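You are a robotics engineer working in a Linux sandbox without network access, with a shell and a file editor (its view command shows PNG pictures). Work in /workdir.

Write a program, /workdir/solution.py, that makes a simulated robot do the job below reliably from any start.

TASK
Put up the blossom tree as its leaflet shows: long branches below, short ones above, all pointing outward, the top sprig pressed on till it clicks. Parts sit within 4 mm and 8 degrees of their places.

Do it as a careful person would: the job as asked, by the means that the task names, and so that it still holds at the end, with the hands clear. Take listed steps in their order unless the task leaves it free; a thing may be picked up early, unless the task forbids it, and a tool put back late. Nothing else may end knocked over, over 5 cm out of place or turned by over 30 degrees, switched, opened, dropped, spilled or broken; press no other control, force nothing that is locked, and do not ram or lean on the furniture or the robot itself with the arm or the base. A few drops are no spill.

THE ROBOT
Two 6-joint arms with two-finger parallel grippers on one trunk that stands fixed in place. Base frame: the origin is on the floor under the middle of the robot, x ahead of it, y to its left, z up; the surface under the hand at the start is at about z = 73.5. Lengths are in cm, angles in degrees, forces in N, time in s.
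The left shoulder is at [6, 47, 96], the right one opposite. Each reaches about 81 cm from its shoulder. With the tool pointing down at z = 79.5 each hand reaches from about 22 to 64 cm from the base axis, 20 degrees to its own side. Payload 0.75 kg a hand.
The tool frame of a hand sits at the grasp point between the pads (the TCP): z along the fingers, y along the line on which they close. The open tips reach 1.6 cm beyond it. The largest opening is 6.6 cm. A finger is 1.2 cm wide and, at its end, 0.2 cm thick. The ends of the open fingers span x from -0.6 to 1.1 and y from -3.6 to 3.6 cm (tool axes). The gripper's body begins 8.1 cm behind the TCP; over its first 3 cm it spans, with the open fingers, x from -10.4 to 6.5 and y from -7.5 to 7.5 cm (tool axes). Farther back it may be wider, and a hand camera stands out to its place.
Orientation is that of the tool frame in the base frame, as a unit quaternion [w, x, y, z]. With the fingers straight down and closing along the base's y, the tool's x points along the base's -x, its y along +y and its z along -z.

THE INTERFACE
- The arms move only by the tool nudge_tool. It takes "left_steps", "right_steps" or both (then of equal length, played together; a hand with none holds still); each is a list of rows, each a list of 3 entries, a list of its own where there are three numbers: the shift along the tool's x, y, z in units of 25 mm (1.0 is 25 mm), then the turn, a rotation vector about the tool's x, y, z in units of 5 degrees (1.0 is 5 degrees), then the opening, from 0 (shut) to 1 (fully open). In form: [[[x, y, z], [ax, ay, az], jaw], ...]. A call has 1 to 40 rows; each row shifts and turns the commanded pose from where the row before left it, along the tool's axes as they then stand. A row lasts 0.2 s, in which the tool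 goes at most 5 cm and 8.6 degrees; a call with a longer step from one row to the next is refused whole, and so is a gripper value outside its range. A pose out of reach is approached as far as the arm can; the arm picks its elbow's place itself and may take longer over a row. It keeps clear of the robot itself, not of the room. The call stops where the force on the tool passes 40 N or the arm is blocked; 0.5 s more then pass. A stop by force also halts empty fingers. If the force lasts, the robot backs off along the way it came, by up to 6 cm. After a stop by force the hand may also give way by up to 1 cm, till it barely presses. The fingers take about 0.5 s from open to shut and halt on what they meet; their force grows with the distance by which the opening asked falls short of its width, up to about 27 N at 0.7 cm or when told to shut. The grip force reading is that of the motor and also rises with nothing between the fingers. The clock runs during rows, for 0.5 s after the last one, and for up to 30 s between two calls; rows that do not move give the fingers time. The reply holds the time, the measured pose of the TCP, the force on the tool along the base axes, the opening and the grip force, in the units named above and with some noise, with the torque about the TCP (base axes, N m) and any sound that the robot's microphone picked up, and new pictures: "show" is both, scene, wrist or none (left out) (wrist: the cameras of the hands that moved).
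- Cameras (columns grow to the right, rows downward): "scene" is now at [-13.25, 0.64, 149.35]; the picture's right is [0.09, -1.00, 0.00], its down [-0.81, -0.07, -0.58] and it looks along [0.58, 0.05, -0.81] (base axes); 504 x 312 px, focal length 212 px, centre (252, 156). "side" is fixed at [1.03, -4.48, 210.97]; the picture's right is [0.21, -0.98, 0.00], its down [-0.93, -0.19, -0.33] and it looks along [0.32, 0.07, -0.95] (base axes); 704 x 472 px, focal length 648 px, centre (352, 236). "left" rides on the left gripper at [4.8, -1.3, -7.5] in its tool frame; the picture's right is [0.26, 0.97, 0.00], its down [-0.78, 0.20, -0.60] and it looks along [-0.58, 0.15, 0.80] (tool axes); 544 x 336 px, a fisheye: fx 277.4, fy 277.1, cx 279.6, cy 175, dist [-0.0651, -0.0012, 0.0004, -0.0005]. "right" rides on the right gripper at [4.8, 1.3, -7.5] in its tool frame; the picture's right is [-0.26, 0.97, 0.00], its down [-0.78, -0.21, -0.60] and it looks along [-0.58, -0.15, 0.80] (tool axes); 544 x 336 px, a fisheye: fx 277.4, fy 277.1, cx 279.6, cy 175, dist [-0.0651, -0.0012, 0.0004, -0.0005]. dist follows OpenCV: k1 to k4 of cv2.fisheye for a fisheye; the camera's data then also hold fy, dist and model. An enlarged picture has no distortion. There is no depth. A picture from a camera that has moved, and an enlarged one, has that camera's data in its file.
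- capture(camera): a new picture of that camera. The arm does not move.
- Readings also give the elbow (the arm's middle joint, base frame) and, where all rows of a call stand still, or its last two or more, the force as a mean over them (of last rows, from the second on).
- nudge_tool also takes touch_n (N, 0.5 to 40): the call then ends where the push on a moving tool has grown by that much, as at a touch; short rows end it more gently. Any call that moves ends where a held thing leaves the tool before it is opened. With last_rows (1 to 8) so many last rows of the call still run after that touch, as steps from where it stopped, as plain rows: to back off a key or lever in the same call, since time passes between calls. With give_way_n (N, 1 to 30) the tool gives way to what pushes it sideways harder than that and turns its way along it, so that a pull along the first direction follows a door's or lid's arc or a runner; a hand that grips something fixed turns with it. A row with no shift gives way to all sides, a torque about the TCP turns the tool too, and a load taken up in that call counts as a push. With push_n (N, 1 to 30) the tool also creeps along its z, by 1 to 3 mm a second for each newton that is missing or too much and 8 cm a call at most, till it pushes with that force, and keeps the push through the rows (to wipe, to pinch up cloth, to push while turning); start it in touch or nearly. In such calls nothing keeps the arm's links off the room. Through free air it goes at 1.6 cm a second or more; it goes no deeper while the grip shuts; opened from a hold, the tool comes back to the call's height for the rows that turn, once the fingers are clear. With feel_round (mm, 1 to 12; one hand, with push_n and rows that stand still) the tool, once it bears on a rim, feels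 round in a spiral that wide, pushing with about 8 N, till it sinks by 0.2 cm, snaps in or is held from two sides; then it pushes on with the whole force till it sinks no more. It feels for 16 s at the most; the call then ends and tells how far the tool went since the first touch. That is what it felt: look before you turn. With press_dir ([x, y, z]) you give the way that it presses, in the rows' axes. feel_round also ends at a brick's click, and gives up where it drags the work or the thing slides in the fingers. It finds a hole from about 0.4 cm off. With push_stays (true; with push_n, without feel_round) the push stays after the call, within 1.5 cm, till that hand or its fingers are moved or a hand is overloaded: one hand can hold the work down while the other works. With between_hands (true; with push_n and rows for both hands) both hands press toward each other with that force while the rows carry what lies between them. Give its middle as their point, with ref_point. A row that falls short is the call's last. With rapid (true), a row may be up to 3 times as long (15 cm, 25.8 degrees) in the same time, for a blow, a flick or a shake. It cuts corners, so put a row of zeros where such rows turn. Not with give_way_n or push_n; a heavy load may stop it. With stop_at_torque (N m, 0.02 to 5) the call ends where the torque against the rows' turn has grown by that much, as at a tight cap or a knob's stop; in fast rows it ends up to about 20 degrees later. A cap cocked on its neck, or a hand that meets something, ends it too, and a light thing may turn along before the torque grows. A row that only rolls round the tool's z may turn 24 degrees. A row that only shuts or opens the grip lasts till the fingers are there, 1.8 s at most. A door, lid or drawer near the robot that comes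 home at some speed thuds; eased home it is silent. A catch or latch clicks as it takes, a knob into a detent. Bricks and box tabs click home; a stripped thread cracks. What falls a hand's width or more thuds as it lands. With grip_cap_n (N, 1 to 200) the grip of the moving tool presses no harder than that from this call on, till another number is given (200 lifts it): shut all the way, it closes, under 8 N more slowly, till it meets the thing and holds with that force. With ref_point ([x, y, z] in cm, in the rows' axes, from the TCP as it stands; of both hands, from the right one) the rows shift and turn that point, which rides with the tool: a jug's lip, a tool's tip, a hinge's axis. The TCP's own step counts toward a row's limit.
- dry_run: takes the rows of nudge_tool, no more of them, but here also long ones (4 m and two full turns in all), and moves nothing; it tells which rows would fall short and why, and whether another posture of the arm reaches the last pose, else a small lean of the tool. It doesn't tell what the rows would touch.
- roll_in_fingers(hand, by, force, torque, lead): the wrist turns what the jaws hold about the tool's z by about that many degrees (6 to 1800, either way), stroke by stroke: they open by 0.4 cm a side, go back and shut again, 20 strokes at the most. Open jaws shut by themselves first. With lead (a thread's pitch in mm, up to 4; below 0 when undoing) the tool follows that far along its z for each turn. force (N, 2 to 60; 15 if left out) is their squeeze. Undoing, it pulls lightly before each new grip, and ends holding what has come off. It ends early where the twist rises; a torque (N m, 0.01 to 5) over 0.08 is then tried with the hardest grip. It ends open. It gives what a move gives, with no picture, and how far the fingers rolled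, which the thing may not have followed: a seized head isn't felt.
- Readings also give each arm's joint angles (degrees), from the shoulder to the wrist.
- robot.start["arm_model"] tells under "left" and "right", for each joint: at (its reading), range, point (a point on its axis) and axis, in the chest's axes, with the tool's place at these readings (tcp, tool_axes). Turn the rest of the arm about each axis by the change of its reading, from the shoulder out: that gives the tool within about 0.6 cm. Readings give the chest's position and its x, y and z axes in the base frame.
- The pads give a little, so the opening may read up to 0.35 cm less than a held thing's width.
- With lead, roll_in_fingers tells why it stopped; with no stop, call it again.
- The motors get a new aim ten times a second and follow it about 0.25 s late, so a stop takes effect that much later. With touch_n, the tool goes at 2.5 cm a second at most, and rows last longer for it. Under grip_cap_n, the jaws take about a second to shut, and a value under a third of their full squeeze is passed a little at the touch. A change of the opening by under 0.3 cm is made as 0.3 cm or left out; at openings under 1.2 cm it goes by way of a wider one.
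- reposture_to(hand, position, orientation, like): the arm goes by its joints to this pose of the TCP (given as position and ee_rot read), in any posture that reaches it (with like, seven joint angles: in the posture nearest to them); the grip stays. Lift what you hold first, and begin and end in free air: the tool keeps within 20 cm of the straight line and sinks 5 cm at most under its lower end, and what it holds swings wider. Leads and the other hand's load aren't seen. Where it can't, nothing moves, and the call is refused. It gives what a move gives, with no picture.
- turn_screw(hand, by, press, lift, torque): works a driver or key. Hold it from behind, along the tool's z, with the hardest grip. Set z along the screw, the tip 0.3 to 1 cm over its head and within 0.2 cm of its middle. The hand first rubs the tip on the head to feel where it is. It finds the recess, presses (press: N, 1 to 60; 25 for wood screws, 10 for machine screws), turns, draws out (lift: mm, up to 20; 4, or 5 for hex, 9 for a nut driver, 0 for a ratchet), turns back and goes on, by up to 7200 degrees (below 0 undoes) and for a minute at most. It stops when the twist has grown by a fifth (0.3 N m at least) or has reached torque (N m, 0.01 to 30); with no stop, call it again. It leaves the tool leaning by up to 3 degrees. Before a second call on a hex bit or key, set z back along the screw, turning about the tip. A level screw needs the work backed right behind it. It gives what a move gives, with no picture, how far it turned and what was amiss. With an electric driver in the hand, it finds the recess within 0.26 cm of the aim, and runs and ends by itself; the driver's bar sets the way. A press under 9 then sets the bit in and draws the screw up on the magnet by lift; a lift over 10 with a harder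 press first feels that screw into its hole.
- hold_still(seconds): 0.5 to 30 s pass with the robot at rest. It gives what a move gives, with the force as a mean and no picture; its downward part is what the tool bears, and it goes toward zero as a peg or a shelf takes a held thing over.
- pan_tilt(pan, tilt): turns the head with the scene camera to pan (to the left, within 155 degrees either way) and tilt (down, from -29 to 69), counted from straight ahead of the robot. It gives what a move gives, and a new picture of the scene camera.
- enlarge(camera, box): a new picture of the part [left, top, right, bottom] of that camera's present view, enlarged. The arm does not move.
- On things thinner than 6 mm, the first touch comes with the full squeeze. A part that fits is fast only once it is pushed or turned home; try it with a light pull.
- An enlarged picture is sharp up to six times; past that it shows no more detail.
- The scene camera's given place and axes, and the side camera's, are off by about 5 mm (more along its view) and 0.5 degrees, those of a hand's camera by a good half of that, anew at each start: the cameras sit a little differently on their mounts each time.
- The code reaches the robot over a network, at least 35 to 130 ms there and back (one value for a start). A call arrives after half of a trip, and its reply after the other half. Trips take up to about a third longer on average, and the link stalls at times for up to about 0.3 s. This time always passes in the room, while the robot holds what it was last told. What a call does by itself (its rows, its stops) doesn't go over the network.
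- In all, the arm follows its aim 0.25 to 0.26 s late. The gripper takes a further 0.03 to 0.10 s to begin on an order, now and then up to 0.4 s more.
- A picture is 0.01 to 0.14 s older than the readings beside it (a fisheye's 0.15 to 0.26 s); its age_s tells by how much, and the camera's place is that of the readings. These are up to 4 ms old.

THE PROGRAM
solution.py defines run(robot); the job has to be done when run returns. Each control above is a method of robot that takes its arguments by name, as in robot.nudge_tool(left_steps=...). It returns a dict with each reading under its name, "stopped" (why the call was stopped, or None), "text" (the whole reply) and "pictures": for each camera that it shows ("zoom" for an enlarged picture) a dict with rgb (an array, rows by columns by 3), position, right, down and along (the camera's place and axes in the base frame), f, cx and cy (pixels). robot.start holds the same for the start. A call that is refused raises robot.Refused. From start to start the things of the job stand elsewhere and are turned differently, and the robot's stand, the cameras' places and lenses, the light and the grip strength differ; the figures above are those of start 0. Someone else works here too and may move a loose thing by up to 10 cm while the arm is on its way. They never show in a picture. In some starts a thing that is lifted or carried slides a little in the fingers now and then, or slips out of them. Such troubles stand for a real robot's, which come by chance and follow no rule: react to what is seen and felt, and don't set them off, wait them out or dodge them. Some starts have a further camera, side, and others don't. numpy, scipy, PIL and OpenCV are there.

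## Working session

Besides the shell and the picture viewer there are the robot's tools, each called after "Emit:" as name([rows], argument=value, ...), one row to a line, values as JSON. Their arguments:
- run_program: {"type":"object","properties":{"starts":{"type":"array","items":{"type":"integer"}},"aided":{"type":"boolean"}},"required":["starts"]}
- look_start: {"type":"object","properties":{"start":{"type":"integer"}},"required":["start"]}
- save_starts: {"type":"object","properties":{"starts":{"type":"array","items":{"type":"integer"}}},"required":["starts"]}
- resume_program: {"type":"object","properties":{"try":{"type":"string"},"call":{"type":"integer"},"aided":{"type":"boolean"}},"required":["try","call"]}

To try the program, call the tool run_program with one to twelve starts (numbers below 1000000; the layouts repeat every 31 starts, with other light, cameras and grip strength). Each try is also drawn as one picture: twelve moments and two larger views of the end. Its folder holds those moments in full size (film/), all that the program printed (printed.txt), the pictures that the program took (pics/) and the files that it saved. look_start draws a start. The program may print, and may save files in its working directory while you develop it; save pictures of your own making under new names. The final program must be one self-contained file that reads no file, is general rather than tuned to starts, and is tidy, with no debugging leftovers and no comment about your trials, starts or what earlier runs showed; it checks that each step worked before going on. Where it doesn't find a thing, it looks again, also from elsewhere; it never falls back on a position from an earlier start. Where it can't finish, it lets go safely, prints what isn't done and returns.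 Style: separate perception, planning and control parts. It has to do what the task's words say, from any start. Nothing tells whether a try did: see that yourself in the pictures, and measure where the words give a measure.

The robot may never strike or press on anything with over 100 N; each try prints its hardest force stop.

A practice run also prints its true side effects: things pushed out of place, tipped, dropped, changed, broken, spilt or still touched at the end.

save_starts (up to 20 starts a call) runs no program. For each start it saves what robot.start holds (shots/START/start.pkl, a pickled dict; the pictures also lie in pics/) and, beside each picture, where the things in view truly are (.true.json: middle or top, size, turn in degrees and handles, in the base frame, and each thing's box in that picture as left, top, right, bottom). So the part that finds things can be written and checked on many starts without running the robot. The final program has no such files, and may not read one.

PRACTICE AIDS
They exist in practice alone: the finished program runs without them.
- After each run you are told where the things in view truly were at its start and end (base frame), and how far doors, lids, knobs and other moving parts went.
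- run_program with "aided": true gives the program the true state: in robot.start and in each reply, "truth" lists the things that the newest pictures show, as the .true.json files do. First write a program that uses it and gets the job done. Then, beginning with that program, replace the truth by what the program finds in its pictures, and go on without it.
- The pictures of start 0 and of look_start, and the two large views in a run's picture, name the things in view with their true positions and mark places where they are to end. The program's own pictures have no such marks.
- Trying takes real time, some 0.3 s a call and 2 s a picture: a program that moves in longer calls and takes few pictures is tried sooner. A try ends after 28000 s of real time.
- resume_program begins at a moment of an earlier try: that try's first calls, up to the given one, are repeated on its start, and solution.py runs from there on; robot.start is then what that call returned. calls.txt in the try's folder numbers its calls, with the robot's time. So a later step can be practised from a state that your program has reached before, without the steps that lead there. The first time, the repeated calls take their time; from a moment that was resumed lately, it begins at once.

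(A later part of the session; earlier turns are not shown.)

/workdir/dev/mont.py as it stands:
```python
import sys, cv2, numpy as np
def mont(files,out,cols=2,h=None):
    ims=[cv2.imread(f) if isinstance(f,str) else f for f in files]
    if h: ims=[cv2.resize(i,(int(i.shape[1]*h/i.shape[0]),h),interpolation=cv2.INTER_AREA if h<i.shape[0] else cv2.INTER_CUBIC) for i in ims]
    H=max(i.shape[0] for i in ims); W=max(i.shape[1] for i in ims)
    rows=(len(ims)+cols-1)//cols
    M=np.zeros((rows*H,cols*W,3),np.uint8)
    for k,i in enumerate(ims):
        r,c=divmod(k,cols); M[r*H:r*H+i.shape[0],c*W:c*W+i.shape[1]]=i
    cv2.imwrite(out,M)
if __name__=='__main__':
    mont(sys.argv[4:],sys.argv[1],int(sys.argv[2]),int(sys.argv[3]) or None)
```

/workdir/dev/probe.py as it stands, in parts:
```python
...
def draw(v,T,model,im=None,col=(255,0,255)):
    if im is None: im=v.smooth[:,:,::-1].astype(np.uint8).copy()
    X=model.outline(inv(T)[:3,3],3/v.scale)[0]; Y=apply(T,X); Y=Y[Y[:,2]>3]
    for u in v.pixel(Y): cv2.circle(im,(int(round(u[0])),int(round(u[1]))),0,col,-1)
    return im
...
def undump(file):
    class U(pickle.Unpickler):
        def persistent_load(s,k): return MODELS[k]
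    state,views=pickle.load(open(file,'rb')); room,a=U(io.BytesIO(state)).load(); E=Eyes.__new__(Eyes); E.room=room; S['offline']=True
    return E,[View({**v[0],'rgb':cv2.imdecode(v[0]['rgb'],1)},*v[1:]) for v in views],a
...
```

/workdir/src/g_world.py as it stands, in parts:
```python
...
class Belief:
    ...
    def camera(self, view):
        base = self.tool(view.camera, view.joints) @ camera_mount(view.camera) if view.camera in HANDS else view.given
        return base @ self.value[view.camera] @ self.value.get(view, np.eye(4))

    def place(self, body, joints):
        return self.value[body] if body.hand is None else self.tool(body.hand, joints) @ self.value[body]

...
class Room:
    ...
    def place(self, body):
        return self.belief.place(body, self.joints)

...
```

Emit:
run_program(starts=[155,156,157,158,159,160,161,162,163,164,165,166])

```text
start 155: the program ran to its end; ended at 915 s after 494 calls; force stops 0; side effects: none; picture: runs/036_start155/film.png
truly, at the start (base frame, cm): blue glazed pot middle [54.2, 0.2, 77.1], turned 177.0 degrees; tree trunk middle [38.6, 3.0, 82.9], turned -89.0 degrees; long branch middle [37.1, 28.1, 75.5], turned 93.0 degrees; long branch middle [41.1, 13.4, 75.9], turned -7.0 degrees; long branch middle [51.2, 21.4, 75.9], turned -64.0 degrees; long branch middle [60.2, 22.1, 77.1], turned -81.0 degrees; short branch middle [37.5, -11.3, 76.8], turned 83.0 degrees; short branch middle [63.4, -24.0, 75.9], turned -51.0 degrees; short branch middle [44.5, -20.7, 76.4], turned -63.0 degrees; top sprig middle [54.8, 12.1, 75.5], turned 83.0 degrees; blossom tree work board middle [62.1, 3.5, 75.4], turned -89.0 degrees
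truly, at the end (base frame, cm): blue glazed pot middle [50.9, 2.6, 77.1], turned 178.0 degrees; tree trunk middle [50.9, 2.6, 85.0], turned -3.0 degrees; long branch middle [43.9, 10.3, 86.4], turned 132.0 degrees; long branch middle [57.9, -5.1, 86.6], turned -48.0 degrees; long branch middle [58.7, 9.6, 87.2], turned 42.0 degrees; long branch middle [43.2, -4.4, 87.4], turned -138.0 degrees; short branch middle [56.9, 2.1, 91.5], turned -3.0 degrees; short branch middle [48.4, -2.8, 91.9], turned -113.0 degrees; short branch middle [49.4, 8.4, 92.3], turned 107.0 degrees; top sprig middle [50.9, 2.9, 95.8], turned 94.0 degrees
truly, parts that move: red gift box front wall turns from 90 (shut) to 0 (open) degrees: 0 at the start, 0 to 0 on the way, 0 at the end; red gift box left front ear turns from 90 (shut) to 0 (open) degrees: -0 at the start, -0 to -0 on the way, -0 at the end; red gift box right front ear turns from 90 (shut) to 0 (open) degrees: -0 at the start, -0 to -0 on the way, -0 at the end
DONE
off 0.00/0.0 0.00/0.0 0.00/0.0 0.00/0.0 0.00/0.0 0.00/0.0 0.00/0.0 0.00/0.0 cpu 140 wall 1341

start 156: the program ran to its end; ended at 1132 s after 642 calls; force stops 0; side effects: none; picture: runs/036_start156/film.png
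truly, at the start (base frame, cm): blue glazed pot middle [54.0, -4.1, 77.1], turned -107.0 degrees; tree trunk middle [34.8, -12.1, 79.8], turned -85.0 degrees; long branch middle [36.2, 18.9, 78.8], turned 88.0 degrees; long branch middle [45.4, 18.6, 78.8], turned 88.0 degrees; long branch middle [54.6, 18.4, 78.8], turned 88.0 degrees; long branch middle [63.8, 18.1, 78.8], turned 88.0 degrees; short branch middle [63.9, -21.6, 76.4], turned 143.0 degrees; short branch middle [38.0, -26.0, 75.5], turned 97.0 degrees; short branch middle [53.6, -19.2, 76.3], turned -93.0 degrees; top sprig middle [43.2, -11.5, 75.5], turned -108.0 degrees; blossom tree work board middle [61.1, -1.7, 75.4], turned -92.0 degrees
truly, at the end (base frame, cm): blue glazed pot middle [54.3, -4.2, 77.1], turned -107.0 degrees; tree trunk middle [54.2, -4.2, 85.0], turned 164.0 degrees; long branch middle [63.4, 0.8, 87.4], turned 29.0 degrees; long branch middle [49.2, 4.9, 86.6], turned 119.0 degrees; long branch middle [45.1, -9.3, 87.2], turned -151.0 degrees; long branch middle [59.3, -13.4, 86.4], turned -61.0 degrees; short branch middle [48.6, -2.3, 91.5], turned 164.0 degrees; short branch middle [58.0, 0.4, 91.9], turned 54.0 degrees; short branch middle [54.4, -10.2, 92.3], turned -86.0 degrees; top sprig middle [54.4, -4.0, 95.8], turned 56.0 degrees
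truly, parts that move: red gift box right front ear turns from 90 (shut) to 0 (open) degrees: -0 at the start, -0 to -0 on the way, -0 at the end; red gift box left front ear turns from 90 (shut) to 0 (open) degrees: -0 at the start, -0 to -0 on the way, -0 at the end; red gift box front wall turns from 90 (shut) to 0 (open) degrees: 0 at the start, 0 to 0 on the way, 0 at the end
Setback: the left arm stopped: stopped in row 3 (left hand): the held thing left the tool; the commanded pose is now the measured one.
DONE
off 0.00/0.0 0.00/0.0 0.00/0.0 0.00/0.0 0.00/0.0 0.00/0.0 0.00/0.0 0.00/0.0 cpu 147 wall 1697

start 157: the program ran to its end; ended at 791 s after 486 calls; force stops 0; side effects: none; picture: runs/036_start157/film.png
truly, at the start (base frame, cm): blue glazed pot middle [53.9, 2.0, 77.1], turned -90.0 degrees; tree trunk middle [40.3, -4.2, 82.7], turned -148.0 degrees; long branch middle [32.3, 27.3, 75.5], turned 105.0 degrees; long branch middle [42.2, 25.7, 75.4], turned -69.0 degrees; long branch middle [52.9, 21.9, 78.8], turned 90.0 degrees; long branch middle [63.6, 26.9, 75.5], turned 89.0 degrees; short branch middle [38.2, -17.9, 76.4], turned 77.0 degrees; short branch middle [60.5, -26.2, 75.9], turned -84.0 degrees; short branch middle [48.6, -10.3, 76.4], turned -118.0 degrees; top sprig middle [43.7, -20.7, 75.5], turned -12.0 degrees; blossom tree work board middle [59.9, 2.0, 75.4], turned -90.0 degrees
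truly, at the end (base frame, cm): blue glazed pot middle [47.7, 6.2, 77.1], turned -90.0 degrees; tree trunk middle [47.7, 6.2, 85.0], turned -89.0 degrees; long branch middle [54.9, 13.8, 86.4], turned 46.0 degrees; long branch middle [40.5, -1.3, 86.6], turned -134.0 degrees; long branch middle [40.2, 13.4, 87.4], turned 136.0 degrees; long branch middle [55.3, -1.0, 87.2], turned -44.0 degrees; short branch middle [53.4, 8.2, 92.3], turned 21.0 degrees; short branch middle [47.6, 0.3, 91.5], turned -89.0 degrees; short branch middle [42.2, 8.4, 91.9], turned 161.0 degrees; top sprig middle [47.6, 6.4, 95.8], turned 119.0 degrees
truly, parts that move: red gift box right front ear turns from 90 (shut) to 0 (open) degrees: -0 at the start, -0 to -0 on the way, -0 at the end; red gift box front wall turns from 90 (shut) to 0 (open) degrees: 0 at the start, 0 to 0 on the way, 0 at the end; red gift box left front ear turns from 90 (shut) to 0 (open) degrees: -0 at the start, -0 to -0 on the way, -0 at the end
Setback: the tree is not where it was slid to.
DONE
off 0.00/0.0 0.00/0.0 0.00/0.0 0.00/0.0 0.00/0.0 0.00/0.0 0.00/0.0 0.00/0.0 cpu 142 wall 1218

start 158: the program ran to its end; ended at 945 s after 525 calls; force stops 0; side effects: none; picture: runs/036_start158/film.png
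truly, at the start (base frame, cm): blue glazed pot middle [47.0, 2.4, 77.1], turned -12.0 degrees; tree trunk middle [33.6, 4.0, 82.9], turned -92.0 degrees; long branch middle [37.7, 19.9, 77.1], turned 96.0 degrees; long branch middle [41.5, 23.6, 78.8], turned 88.0 degrees; long branch middle [50.7, 23.3, 78.8], turned 88.0 degrees; long branch middle [55.8, 21.2, 77.1], turned -99.0 degrees; short branch middle [43.6, -27.8, 75.5], turned -137.0 degrees; short branch middle [62.0, -7.1, 76.4], turned -3.0 degrees; short branch middle [44.2, -19.3, 76.4], turned 2.0 degrees; top sprig middle [31.0, -6.0, 75.5], turned 63.0 degrees; blossom tree work board middle [57.1, 3.1, 75.4], turned -92.0 degrees
truly, at the end (base frame, cm): blue glazed pot middle [47.0, 2.4, 77.1], turned -12.0 degrees; tree trunk middle [47.0, 2.4, 85.0], turned 168.0 degrees; long branch middle [52.8, -6.3, 86.4], turned -57.0 degrees; long branch middle [41.3, 11.1, 86.6], turned 123.0 degrees; long branch middle [55.7, 8.1, 87.4], turned 33.0 degrees; long branch middle [38.4, -3.4, 87.2], turned -147.0 degrees; short branch middle [50.4, 7.3, 91.9], turned 58.0 degrees; short branch middle [47.7, -3.6, 92.3], turned -82.0 degrees; short branch middle [41.2, 3.8, 91.5], turned 168.0 degrees; top sprig middle [46.9, 2.6, 95.8], turned 115.0 degrees
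Setback: the fingers missed the long.
DONE
off 0.00/0.0 0.00/0.0 0.00/0.0 0.00/0.0 0.00/0.0 0.00/0.0 0.00/0.0 0.00/0.0 cpu 132 wall 1385

start 159: the program ran to its end; ended at 1038 s after 548 calls; force stops 0; side effects: none; picture: runs/036_start159/film.png
truly, at the start (base frame, cm): blue glazed pot middle [56.6, -32.9, 77.1], turned -120.0 degrees; tree trunk middle [43.1, -8.2, 82.9], turned -89.0 degrees; long branch middle [37.1, 8.0, 75.4], turned -99.0 degrees; long branch middle [50.0, 11.8, 78.8], turned 91.0 degrees; long branch middle [59.2, 12.0, 78.8], turned 91.0 degrees; long branch middle [68.4, 12.1, 78.8], turned 91.0 degrees; short branch middle [41.3, -20.3, 75.8], turned 41.0 degrees; short branch middle [42.0, -39.6, 75.5], turned -114.0 degrees; short branch middle [76.1, -33.9, 76.0], turned 105.0 degrees; top sprig middle [51.2, -16.2, 75.5], turned 180.0 degrees; blossom tree work board middle [66.6, -7.9, 75.4], turned -89.0 degrees
truly, at the end (base frame, cm): blue glazed pot middle [56.6, -32.9, 77.1], turned -120.0 degrees; tree trunk middle [56.6, -32.9, 85.0], turned 62.0 degrees; long branch middle [53.5, -22.9, 87.2], turned 107.0 degrees; long branch middle [46.7, -35.9, 86.4], turned -163.0 degrees; long branch middle [59.7, -42.8, 87.4], turned -73.0 degrees; long branch middle [66.6, -29.8, 86.6], turned 17.0 degrees; short branch middle [59.6, -27.7, 91.5], turned 62.0 degrees; short branch middle [50.8, -31.8, 92.3], turned 172.0 degrees; short branch middle [60.5, -37.4, 91.9], turned -48.0 degrees; top sprig middle [56.4, -32.8, 95.8], turned 150.0 degrees
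truly, parts that move: red gift box right front ear turns from 90 (shut) to 0 (open) degrees: -0 at the start, -0 to -0 on the way, -0 at the end; red gift box front wall turns from 90 (shut) to 0 (open) degrees: 0 at the start, 0 to 0 on the way, 0 at the end; red gift box left front ear turns from 90 (shut) to 0 (open) degrees: -0 at the start, -0 to -0 on the way, -0 at the end
DONE
off 0.00/0.0 0.00/0.0 0.00/0.0 0.00/0.0 0.00/0.0 0.00/0.0 0.00/0.0 0.00/0.0 cpu 124 wall 1477

start 160: the program ran to its end; ended at 1142 s after 619 calls; force stops 0; side effects: none; picture: runs/036_start160/film.png
truly, at the start (base frame, cm): blue glazed pot middle [54.2, -8.7, 77.1], turned -89.0 degrees; tree trunk middle [34.9, -16.2, 82.7], turned 148.0 degrees; long branch middle [34.3, 10.8, 78.8], turned 91.0 degrees; long branch middle [44.3, 8.3, 76.5], turned 87.0 degrees; long branch middle [53.9, 16.9, 75.4], turned -100.0 degrees; long branch middle [61.9, 11.3, 78.8], turned 91.0 degrees; short branch middle [61.2, -29.9, 76.4], turned -6.0 degrees; short branch middle [42.3, -27.5, 75.9], turned -157.0 degrees; short branch middle [40.8, -39.1, 75.9], turned -108.0 degrees; top sprig middle [45.6, -11.6, 75.5], turned -23.0 degrees; blossom tree work board middle [60.2, -8.6, 75.4], turned -89.0 degrees
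truly, at the end (base frame, cm): blue glazed pot middle [54.2, -8.7, 77.1], turned -89.0 degrees; tree trunk middle [54.3, -8.7, 85.0], turned -88.0 degrees; long branch middle [46.7, -1.6, 87.4], turned 137.0 degrees; long branch middle [61.9, -15.9, 87.2], turned -43.0 degrees; long branch middle [47.1, -16.3, 86.6], turned -133.0 degrees; long branch middle [61.4, -1.1, 86.4], turned 47.0 degrees; short branch middle [54.2, -14.7, 91.5], turned -88.0 degrees; short branch middle [48.7, -6.6, 91.9], turned 162.0 degrees; short branch middle [59.9, -6.7, 92.3], turned 22.0 degrees; top sprig middle [54.0, -8.8, 95.8], turned -165.0 degrees
truly, parts that move: red gift box right front ear turns from 90 (shut) to 0 (open) degrees: -0 at the start, -0 to -0 on the way, -0 at the end; red gift box front wall turns from 90 (shut) to 0 (open) degrees: 0 at the start, 0 to 0 on the way, 0 at the end; red gift box left front ear turns from 90 (shut) to 0 (open) degrees: -0 at the start, -0 to -0 on the way, -0 at the end
Setback: the fingers missed the long.
Setback: the long has moved.
Setback: the short has moved.
DONE
off 0.00/0.0 0.00/0.0 0.00/0.0 0.00/0.0 0.00/0.0 0.00/0.0 0.00/0.0 0.00/0.0 cpu 149 wall 1664

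start 161: the program ran to its end; ended at 1015 s after 579 calls; force stops 0; side effects: none; picture: runs/036_start161/film.png
truly, at the start (base frame, cm): blue glazed pot middle [48.7, -1.5, 77.1], turned -92.0 degrees; tree trunk middle [33.2, -6.0, 82.7], turned -128.0 degrees; long branch middle [29.8, 18.9, 78.8], turned 88.0 degrees; long branch middle [39.0, 18.7, 78.8], turned 88.0 degrees; long branch middle [48.2, 18.4, 78.8], turned 88.0 degrees; long branch middle [57.4, 18.1, 78.8], turned 88.0 degrees; short branch middle [42.2, -24.9, 76.4], turned 70.0 degrees; short branch middle [32.3, 9.0, 76.4], turned -148.0 degrees; short branch middle [46.7, -31.7, 75.9], turned -76.0 degrees; top sprig middle [57.8, -12.9, 75.5], turned 139.0 degrees; blossom tree work board middle [54.7, -1.7, 75.4], turned -92.0 degrees
truly, at the end (base frame, cm): blue glazed pot middle [48.7, -1.5, 77.1], turned -92.0 degrees; tree trunk middle [48.7, -1.5, 85.0], turned -92.0 degrees; long branch middle [41.1, -8.6, 86.6], turned -137.0 degrees; long branch middle [41.7, 6.1, 87.4], turned 133.0 degrees; long branch middle [56.4, 5.6, 86.4], turned 43.0 degrees; long branch middle [55.8, -9.2, 87.2], turned -47.0 degrees; short branch middle [54.5, 0.1, 92.3], turned 18.0 degrees; short branch middle [43.3, 0.9, 91.9], turned 158.0 degrees; short branch middle [48.3, -7.5, 91.5], turned -92.0 degrees; top sprig middle [48.6, -1.3, 95.8], turned 119.0 degrees
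Setback: the left arm stopped: stopped in row 8 (left hand): the held thing left the tool; the commanded pose is now the measured one.
Setback: the right arm can't reach that far.
Setback: the sprig has moved.
DONE
off 0.00/0.0 0.00/0.0 0.00/0.0 0.00/0.0 0.00/0.0 0.00/0.0 0.00/0.0 0.00/0.0 cpu 139 wall 1497

start 162: the program ran to its end; ended at 1479 s after 890 calls; force stops 4, the hardest at 47 N; side effects: none; picture: runs/036_start162/film.png
truly, at the start (base frame, cm): blue glazed pot middle [49.3, 2.2, 77.1], turned -176.0 degrees; tree trunk middle [32.5, 2.5, 82.7], turned 138.0 degrees; long branch middle [32.0, 17.6, 78.8], turned 87.0 degrees; long branch middle [41.2, 17.0, 78.8], turned 87.0 degrees; long branch middle [50.4, 16.5, 78.8], turned 87.0 degrees; long branch middle [59.6, 15.9, 78.8], turned 87.0 degrees; short branch middle [28.9, -21.7, 77.2], turned 84.0 degrees; short branch middle [36.0, -16.8, 76.0], turned 44.0 degrees; short branch middle [46.6, -35.5, 75.5], turned -69.0 degrees; top sprig middle [50.5, -9.6, 75.5], turned -3.0 degrees; blossom tree work board middle [56.3, -3.8, 75.4], turned -93.0 degrees
truly, at the end (base frame, cm): blue glazed pot middle [49.2, -1.4, 77.1], turned -159.0 degrees; tree trunk middle [49.2, -1.3, 85.0], turned 111.0 degrees; long branch middle [39.7, 2.9, 87.2], turned 156.0 degrees; long branch middle [45.0, -10.9, 86.4], turned -114.0 degrees; long branch middle [58.8, -5.5, 87.4], turned -24.0 degrees; long branch middle [53.5, 8.2, 86.6], turned 66.0 degrees; short branch middle [55.2, -1.5, 91.9], turned 1.0 degrees; short branch middle [47.3, 4.3, 91.5], turned 111.0 degrees; short branch middle [44.6, -5.1, 92.3], turned -139.0 degrees; top sprig middle [49.0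, -1.4, 95.8], turned -179.0 degrees
Setback: the left arm stopped: stopped in row 6 (left hand): the held thing left the tool; the commanded pose is now the measured one.
Setback: the short has moved.
Setback: the right arm stopped: stopped in row 6 (right hand): the force on the tool passed its limit at 40 N (the readings are from after the stop); the commanded pose is now the measured one.
Setback: the right hand was held up on its way.
Setback: the right arm stopped: stopped in row 5 (right hand): the force on the tool passed its limit at 40 N (the readings are from after the stop); the commanded pose is now the measured one.
Setback: the right arm stopped: stopped in row 6 (right hand): the force on the tool passed its limit at 42 N (the readings are from after the stop); the commanded pose is now the measured one.
Setback: the right arm stopped: stopped in row 5 (right hand): the force on the tool passed its limit at 47 N (the readings are from after the stop); the commanded pose is now the measured one.
Setback: the right hand was held up on its way.
Setback: the right hand was held up on its way.
Setback: the tree is not where it was slid to.
Setback: the right hand was held up on its way.
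DONE
off 0.00/0.0 0.00/0.0 0.00/0.0 0.00/0.0 0.00/0.0 0.00/0.0 0.00/0.0 0.00/0.0 cpu 266 wall 1982

start 163: the program ran to its end; ended at 804 s after 467 calls; force stops 0; side effects: none; picture: runs/036_start163/film.png
truly, at the start (base frame, cm): blue glazed pot middle [48.8, 1.7, 77.1], turned 136.0 degrees; tree trunk middle [34.2, 1.2, 82.9], turned -88.0 degrees; long branch middle [31.6, 21.1, 78.8], turned 92.0 degrees; long branch middle [40.8, 21.3, 78.8], turned 92.0 degrees; long branch middle [50.0, 21.6, 78.8], turned 92.0 degrees; long branch middle [64.8, 7.7, 76.0], turned -111.0 degrees; short branch middle [35.6, -18.7, 76.4], turned 13.0 degrees; short branch middle [34.6, -24.4, 75.5], turned 133.0 degrees; short branch middle [46.4, -14.7, 76.2], turned 143.0 degrees; top sprig middle [59.4, -18.4, 75.5], turned 12.0 degrees; blossom tree work board middle [57.7, 1.9, 75.4], turned -88.0 degrees
truly, at the end (base frame, cm): blue glazed pot middle [48.8, 1.7, 77.1], turned 136.0 degrees; tree trunk middle [48.8, 1.7, 85.0], turned 46.0 degrees; long branch middle [38.4, 1.4, 86.4], turned -179.0 degrees; long branch middle [59.2, 1.9, 86.6], turned 1.0 degrees; long branch middle [48.6, 12.1, 87.2], turned 91.0 degrees; long branch middle [49.0, -8.8, 87.4], turned -89.0 degrees; short branch middle [43.4, 4.2, 92.3], turned 156.0 degrees; short branch middle [53.1, 5.8, 91.5], turned 46.0 degrees; short branch middle [51.2, -3.8, 91.9], turned -64.0 degrees; top sprig middle [48.6, 1.9, 95.8], turned 119.0 degrees
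DONE
off 0.00/0.0 0.00/0.0 0.00/0.0 0.00/0.0 0.00/0.0 0.00/0.0 0.00/0.0 0.00/0.0 cpu 110 wall 1245

start 164: the program ran to its end; ended at 792 s after 447 calls; force stops 0; side effects: none; picture: runs/036_start164/film.png
truly, at the start (base frame, cm): blue glazed pot middle [51.6, 4.8, 77.1], turned 95.0 degrees; tree trunk middle [31.8, -1.6, 82.9], turned -87.0 degrees; long branch middle [28.8, 18.2, 78.8], turned 93.0 degrees; long branch middle [38.0, 18.7, 78.8], turned 93.0 degrees; long branch middle [47.2, 19.1, 78.8], turned 93.0 degrees; long branch middle [58.0, 24.4, 75.6], turned 98.0 degrees; short branch middle [60.4, -24.4, 76.4], turned 59.0 degrees; short branch middle [36.9, -33.2, 75.5], turned -39.0 degrees; short branch middle [56.6, -12.2, 76.4], turned 44.0 degrees; top sprig middle [39.5, -10.8, 75.5], turned -9.0 degrees; blossom tree work board middle [55.3, -0.4, 75.4], turned -87.0 degrees
truly, at the end (base frame, cm): blue glazed pot middle [51.6, 4.8, 77.1], turned 95.0 degrees; tree trunk middle [51.6, 4.8, 85.0], turned 4.0 degrees; long branch middle [59.5, -2.0, 86.6], turned -41.0 degrees; long branch middle [44.8, -3.0, 87.4], turned -131.0 degrees; long branch middle [43.8, 11.7, 86.4], turned 139.0 degrees; long branch middle [58.4, 12.7, 87.2], turned 49.0 degrees; short branch middle [57.6, 5.0, 91.5], turned 4.0 degrees; short branch middle [49.8, -0.8, 91.9], turned -106.0 degrees; short branch middle [49.4, 10.4, 92.3], turned 114.0 degrees; top sprig middle [51.6, 5.1, 95.8], turned 93.0 degrees
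DONE
off 0.00/0.0 0.00/0.0 0.00/0.0 0.00/0.0 0.00/0.0 0.00/0.0 0.00/0.0 0.00/0.0 cpu 106 wall 1207

start 165: the program ran to its end; ended at 866 s after 554 calls; force stops 0; side effects: none; picture: runs/036_start165/film.png
truly, at the start (base frame, cm): blue glazed pot middle [54.8, 5.0, 77.1], turned -98.0 degrees; tree trunk middle [31.4, -9.3, 82.7], turned 86.0 degrees; long branch middle [34.4, 6.9, 76.0], turned -42.0 degrees; long branch middle [40.2, 29.9, 75.4], turned -98.0 degrees; long branch middle [48.6, 19.2, 78.8], turned 90.0 degrees; long branch middle [57.8, 19.2, 78.8], turned 90.0 degrees; short branch middle [37.4, -30.1, 75.3], turned -160.0 degrees; short branch middle [46.3, -15.7, 77.0], turned -17.0 degrees; short branch middle [46.5, -30.8, 75.5], turned 3.0 degrees; top sprig middle [53.6, -11.4, 75.5], turned -116.0 degrees; blossom tree work board middle [55.7, -0.7, 75.4], turned -90.0 degrees; blossom tree leaflet middle [75.6, -0.8, 87.7], turned -90.0 degrees
truly, at the end (base frame, cm): blue glazed pot middle [54.8, 5.0, 77.1], turned -98.0 degrees; tree trunk middle [54.8, 5.0, 85.0], turned -99.0 degrees; long branch middle [60.9, -3.4, 87.2], turned -54.0 degrees; long branch middle [46.4, -1.1, 86.6], turned -144.0 degrees; long branch middle [48.7, 13.5, 87.4], turned 126.0 degrees; long branch middle [63.3, 11.1, 86.4], turned 36.0 degrees; short branch middle [60.7, 5.9, 92.3], turned 11.0 degrees; short branch middle [49.7, 8.1, 91.9], turned 151.0 degrees; short branch middle [53.7, -0.8, 91.5], turned -99.0 degrees; top sprig middle [55.1, 5.0, 95.8], turned -13.0 degrees
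Setback: the right arm stopped: stopped in row 1 (right hand): the held thing left the tool; the commanded pose is now the measured one.
DONE
off 0.00/0.0 0.00/0.0 0.00/0.0 0.00/0.0 0.00/0.0 0.00/0.0 0.00/0.0 0.00/0.0 cpu 129 wall 1299

start 166: the program ran to its end; ended at 1087 s after 592 calls; force stops 0; side effects: none; picture: runs/036_start166/film.png
truly, at the start (base frame, cm): blue glazed pot middle [54.2, -10.0, 77.1], turned -90.0 degrees; tree trunk middle [36.6, -4.0, 82.7], turned -67.0 degrees; long branch middle [34.7, 10.0, 78.8], turned 90.0 degrees; long branch middle [43.9, 10.0, 78.8], turned 90.0 degrees; long branch middle [53.1, 10.0, 78.8], turned 90.0 degrees; long branch middle [61.5, 10.4, 77.0], turned -96.0 degrees; short branch middle [32.6, -28.7, 76.4], turned -161.0 degrees; short branch middle [38.2, -23.9, 76.4], turned -16.0 degrees; short branch middle [56.7, -31.1, 76.4], turned 49.0 degrees; top sprig middle [63.9, -27.4, 75.5], turned 3.0 degrees; blossom tree work board middle [60.2, -10.0, 75.4], turned -90.0 degrees
truly, at the end (base frame, cm): blue glazed pot middle [54.2, -10.0, 77.1], turned -90.0 degrees; tree trunk middle [54.2, -10.0, 85.0], turned -179.0 degrees; long branch middle [46.7, -2.7, 86.6], turned 136.0 degrees; long branch middle [61.5, -2.5, 87.4], turned 46.0 degrees; long branch middle [61.7, -17.2, 86.4], turned -44.0 degrees; long branch middle [46.9, -17.4, 87.2], turned -134.0 degrees; short branch middle [56.1, -15.6, 92.3], turned -69.0 degrees; short branch middle [48.2, -9.8, 91.5], turned -179.0 degrees; short branch middle [56.4, -4.4, 91.9], turned 71.0 degrees; top sprig middle [54.2, -9.7, 95.8], turned 88.0 degrees
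truly, parts that move: red gift box left front ear turns from 90 (shut) to 0 (open) degrees: -0 at the start, -0 to -0 on the way, -0 at the end; red gift box front wall turns from 90 (shut) to 0 (open) degrees: 0 at the start, 0 to 0 on the way, 0 at the end; red gift box right front ear turns from 90 (shut) to 0 (open) degrees: -0 at the start, -0 to -0 on the way, -0 at the end
Setback: the trunk is not where it was.
DONE
off 0.00/0.0 0.00/0.0 0.00/0.0 0.00/0.0 0.00/0.0 0.00/0.0 0.00/0.0 0.00/0.0 cpu 132 wall 1607
```

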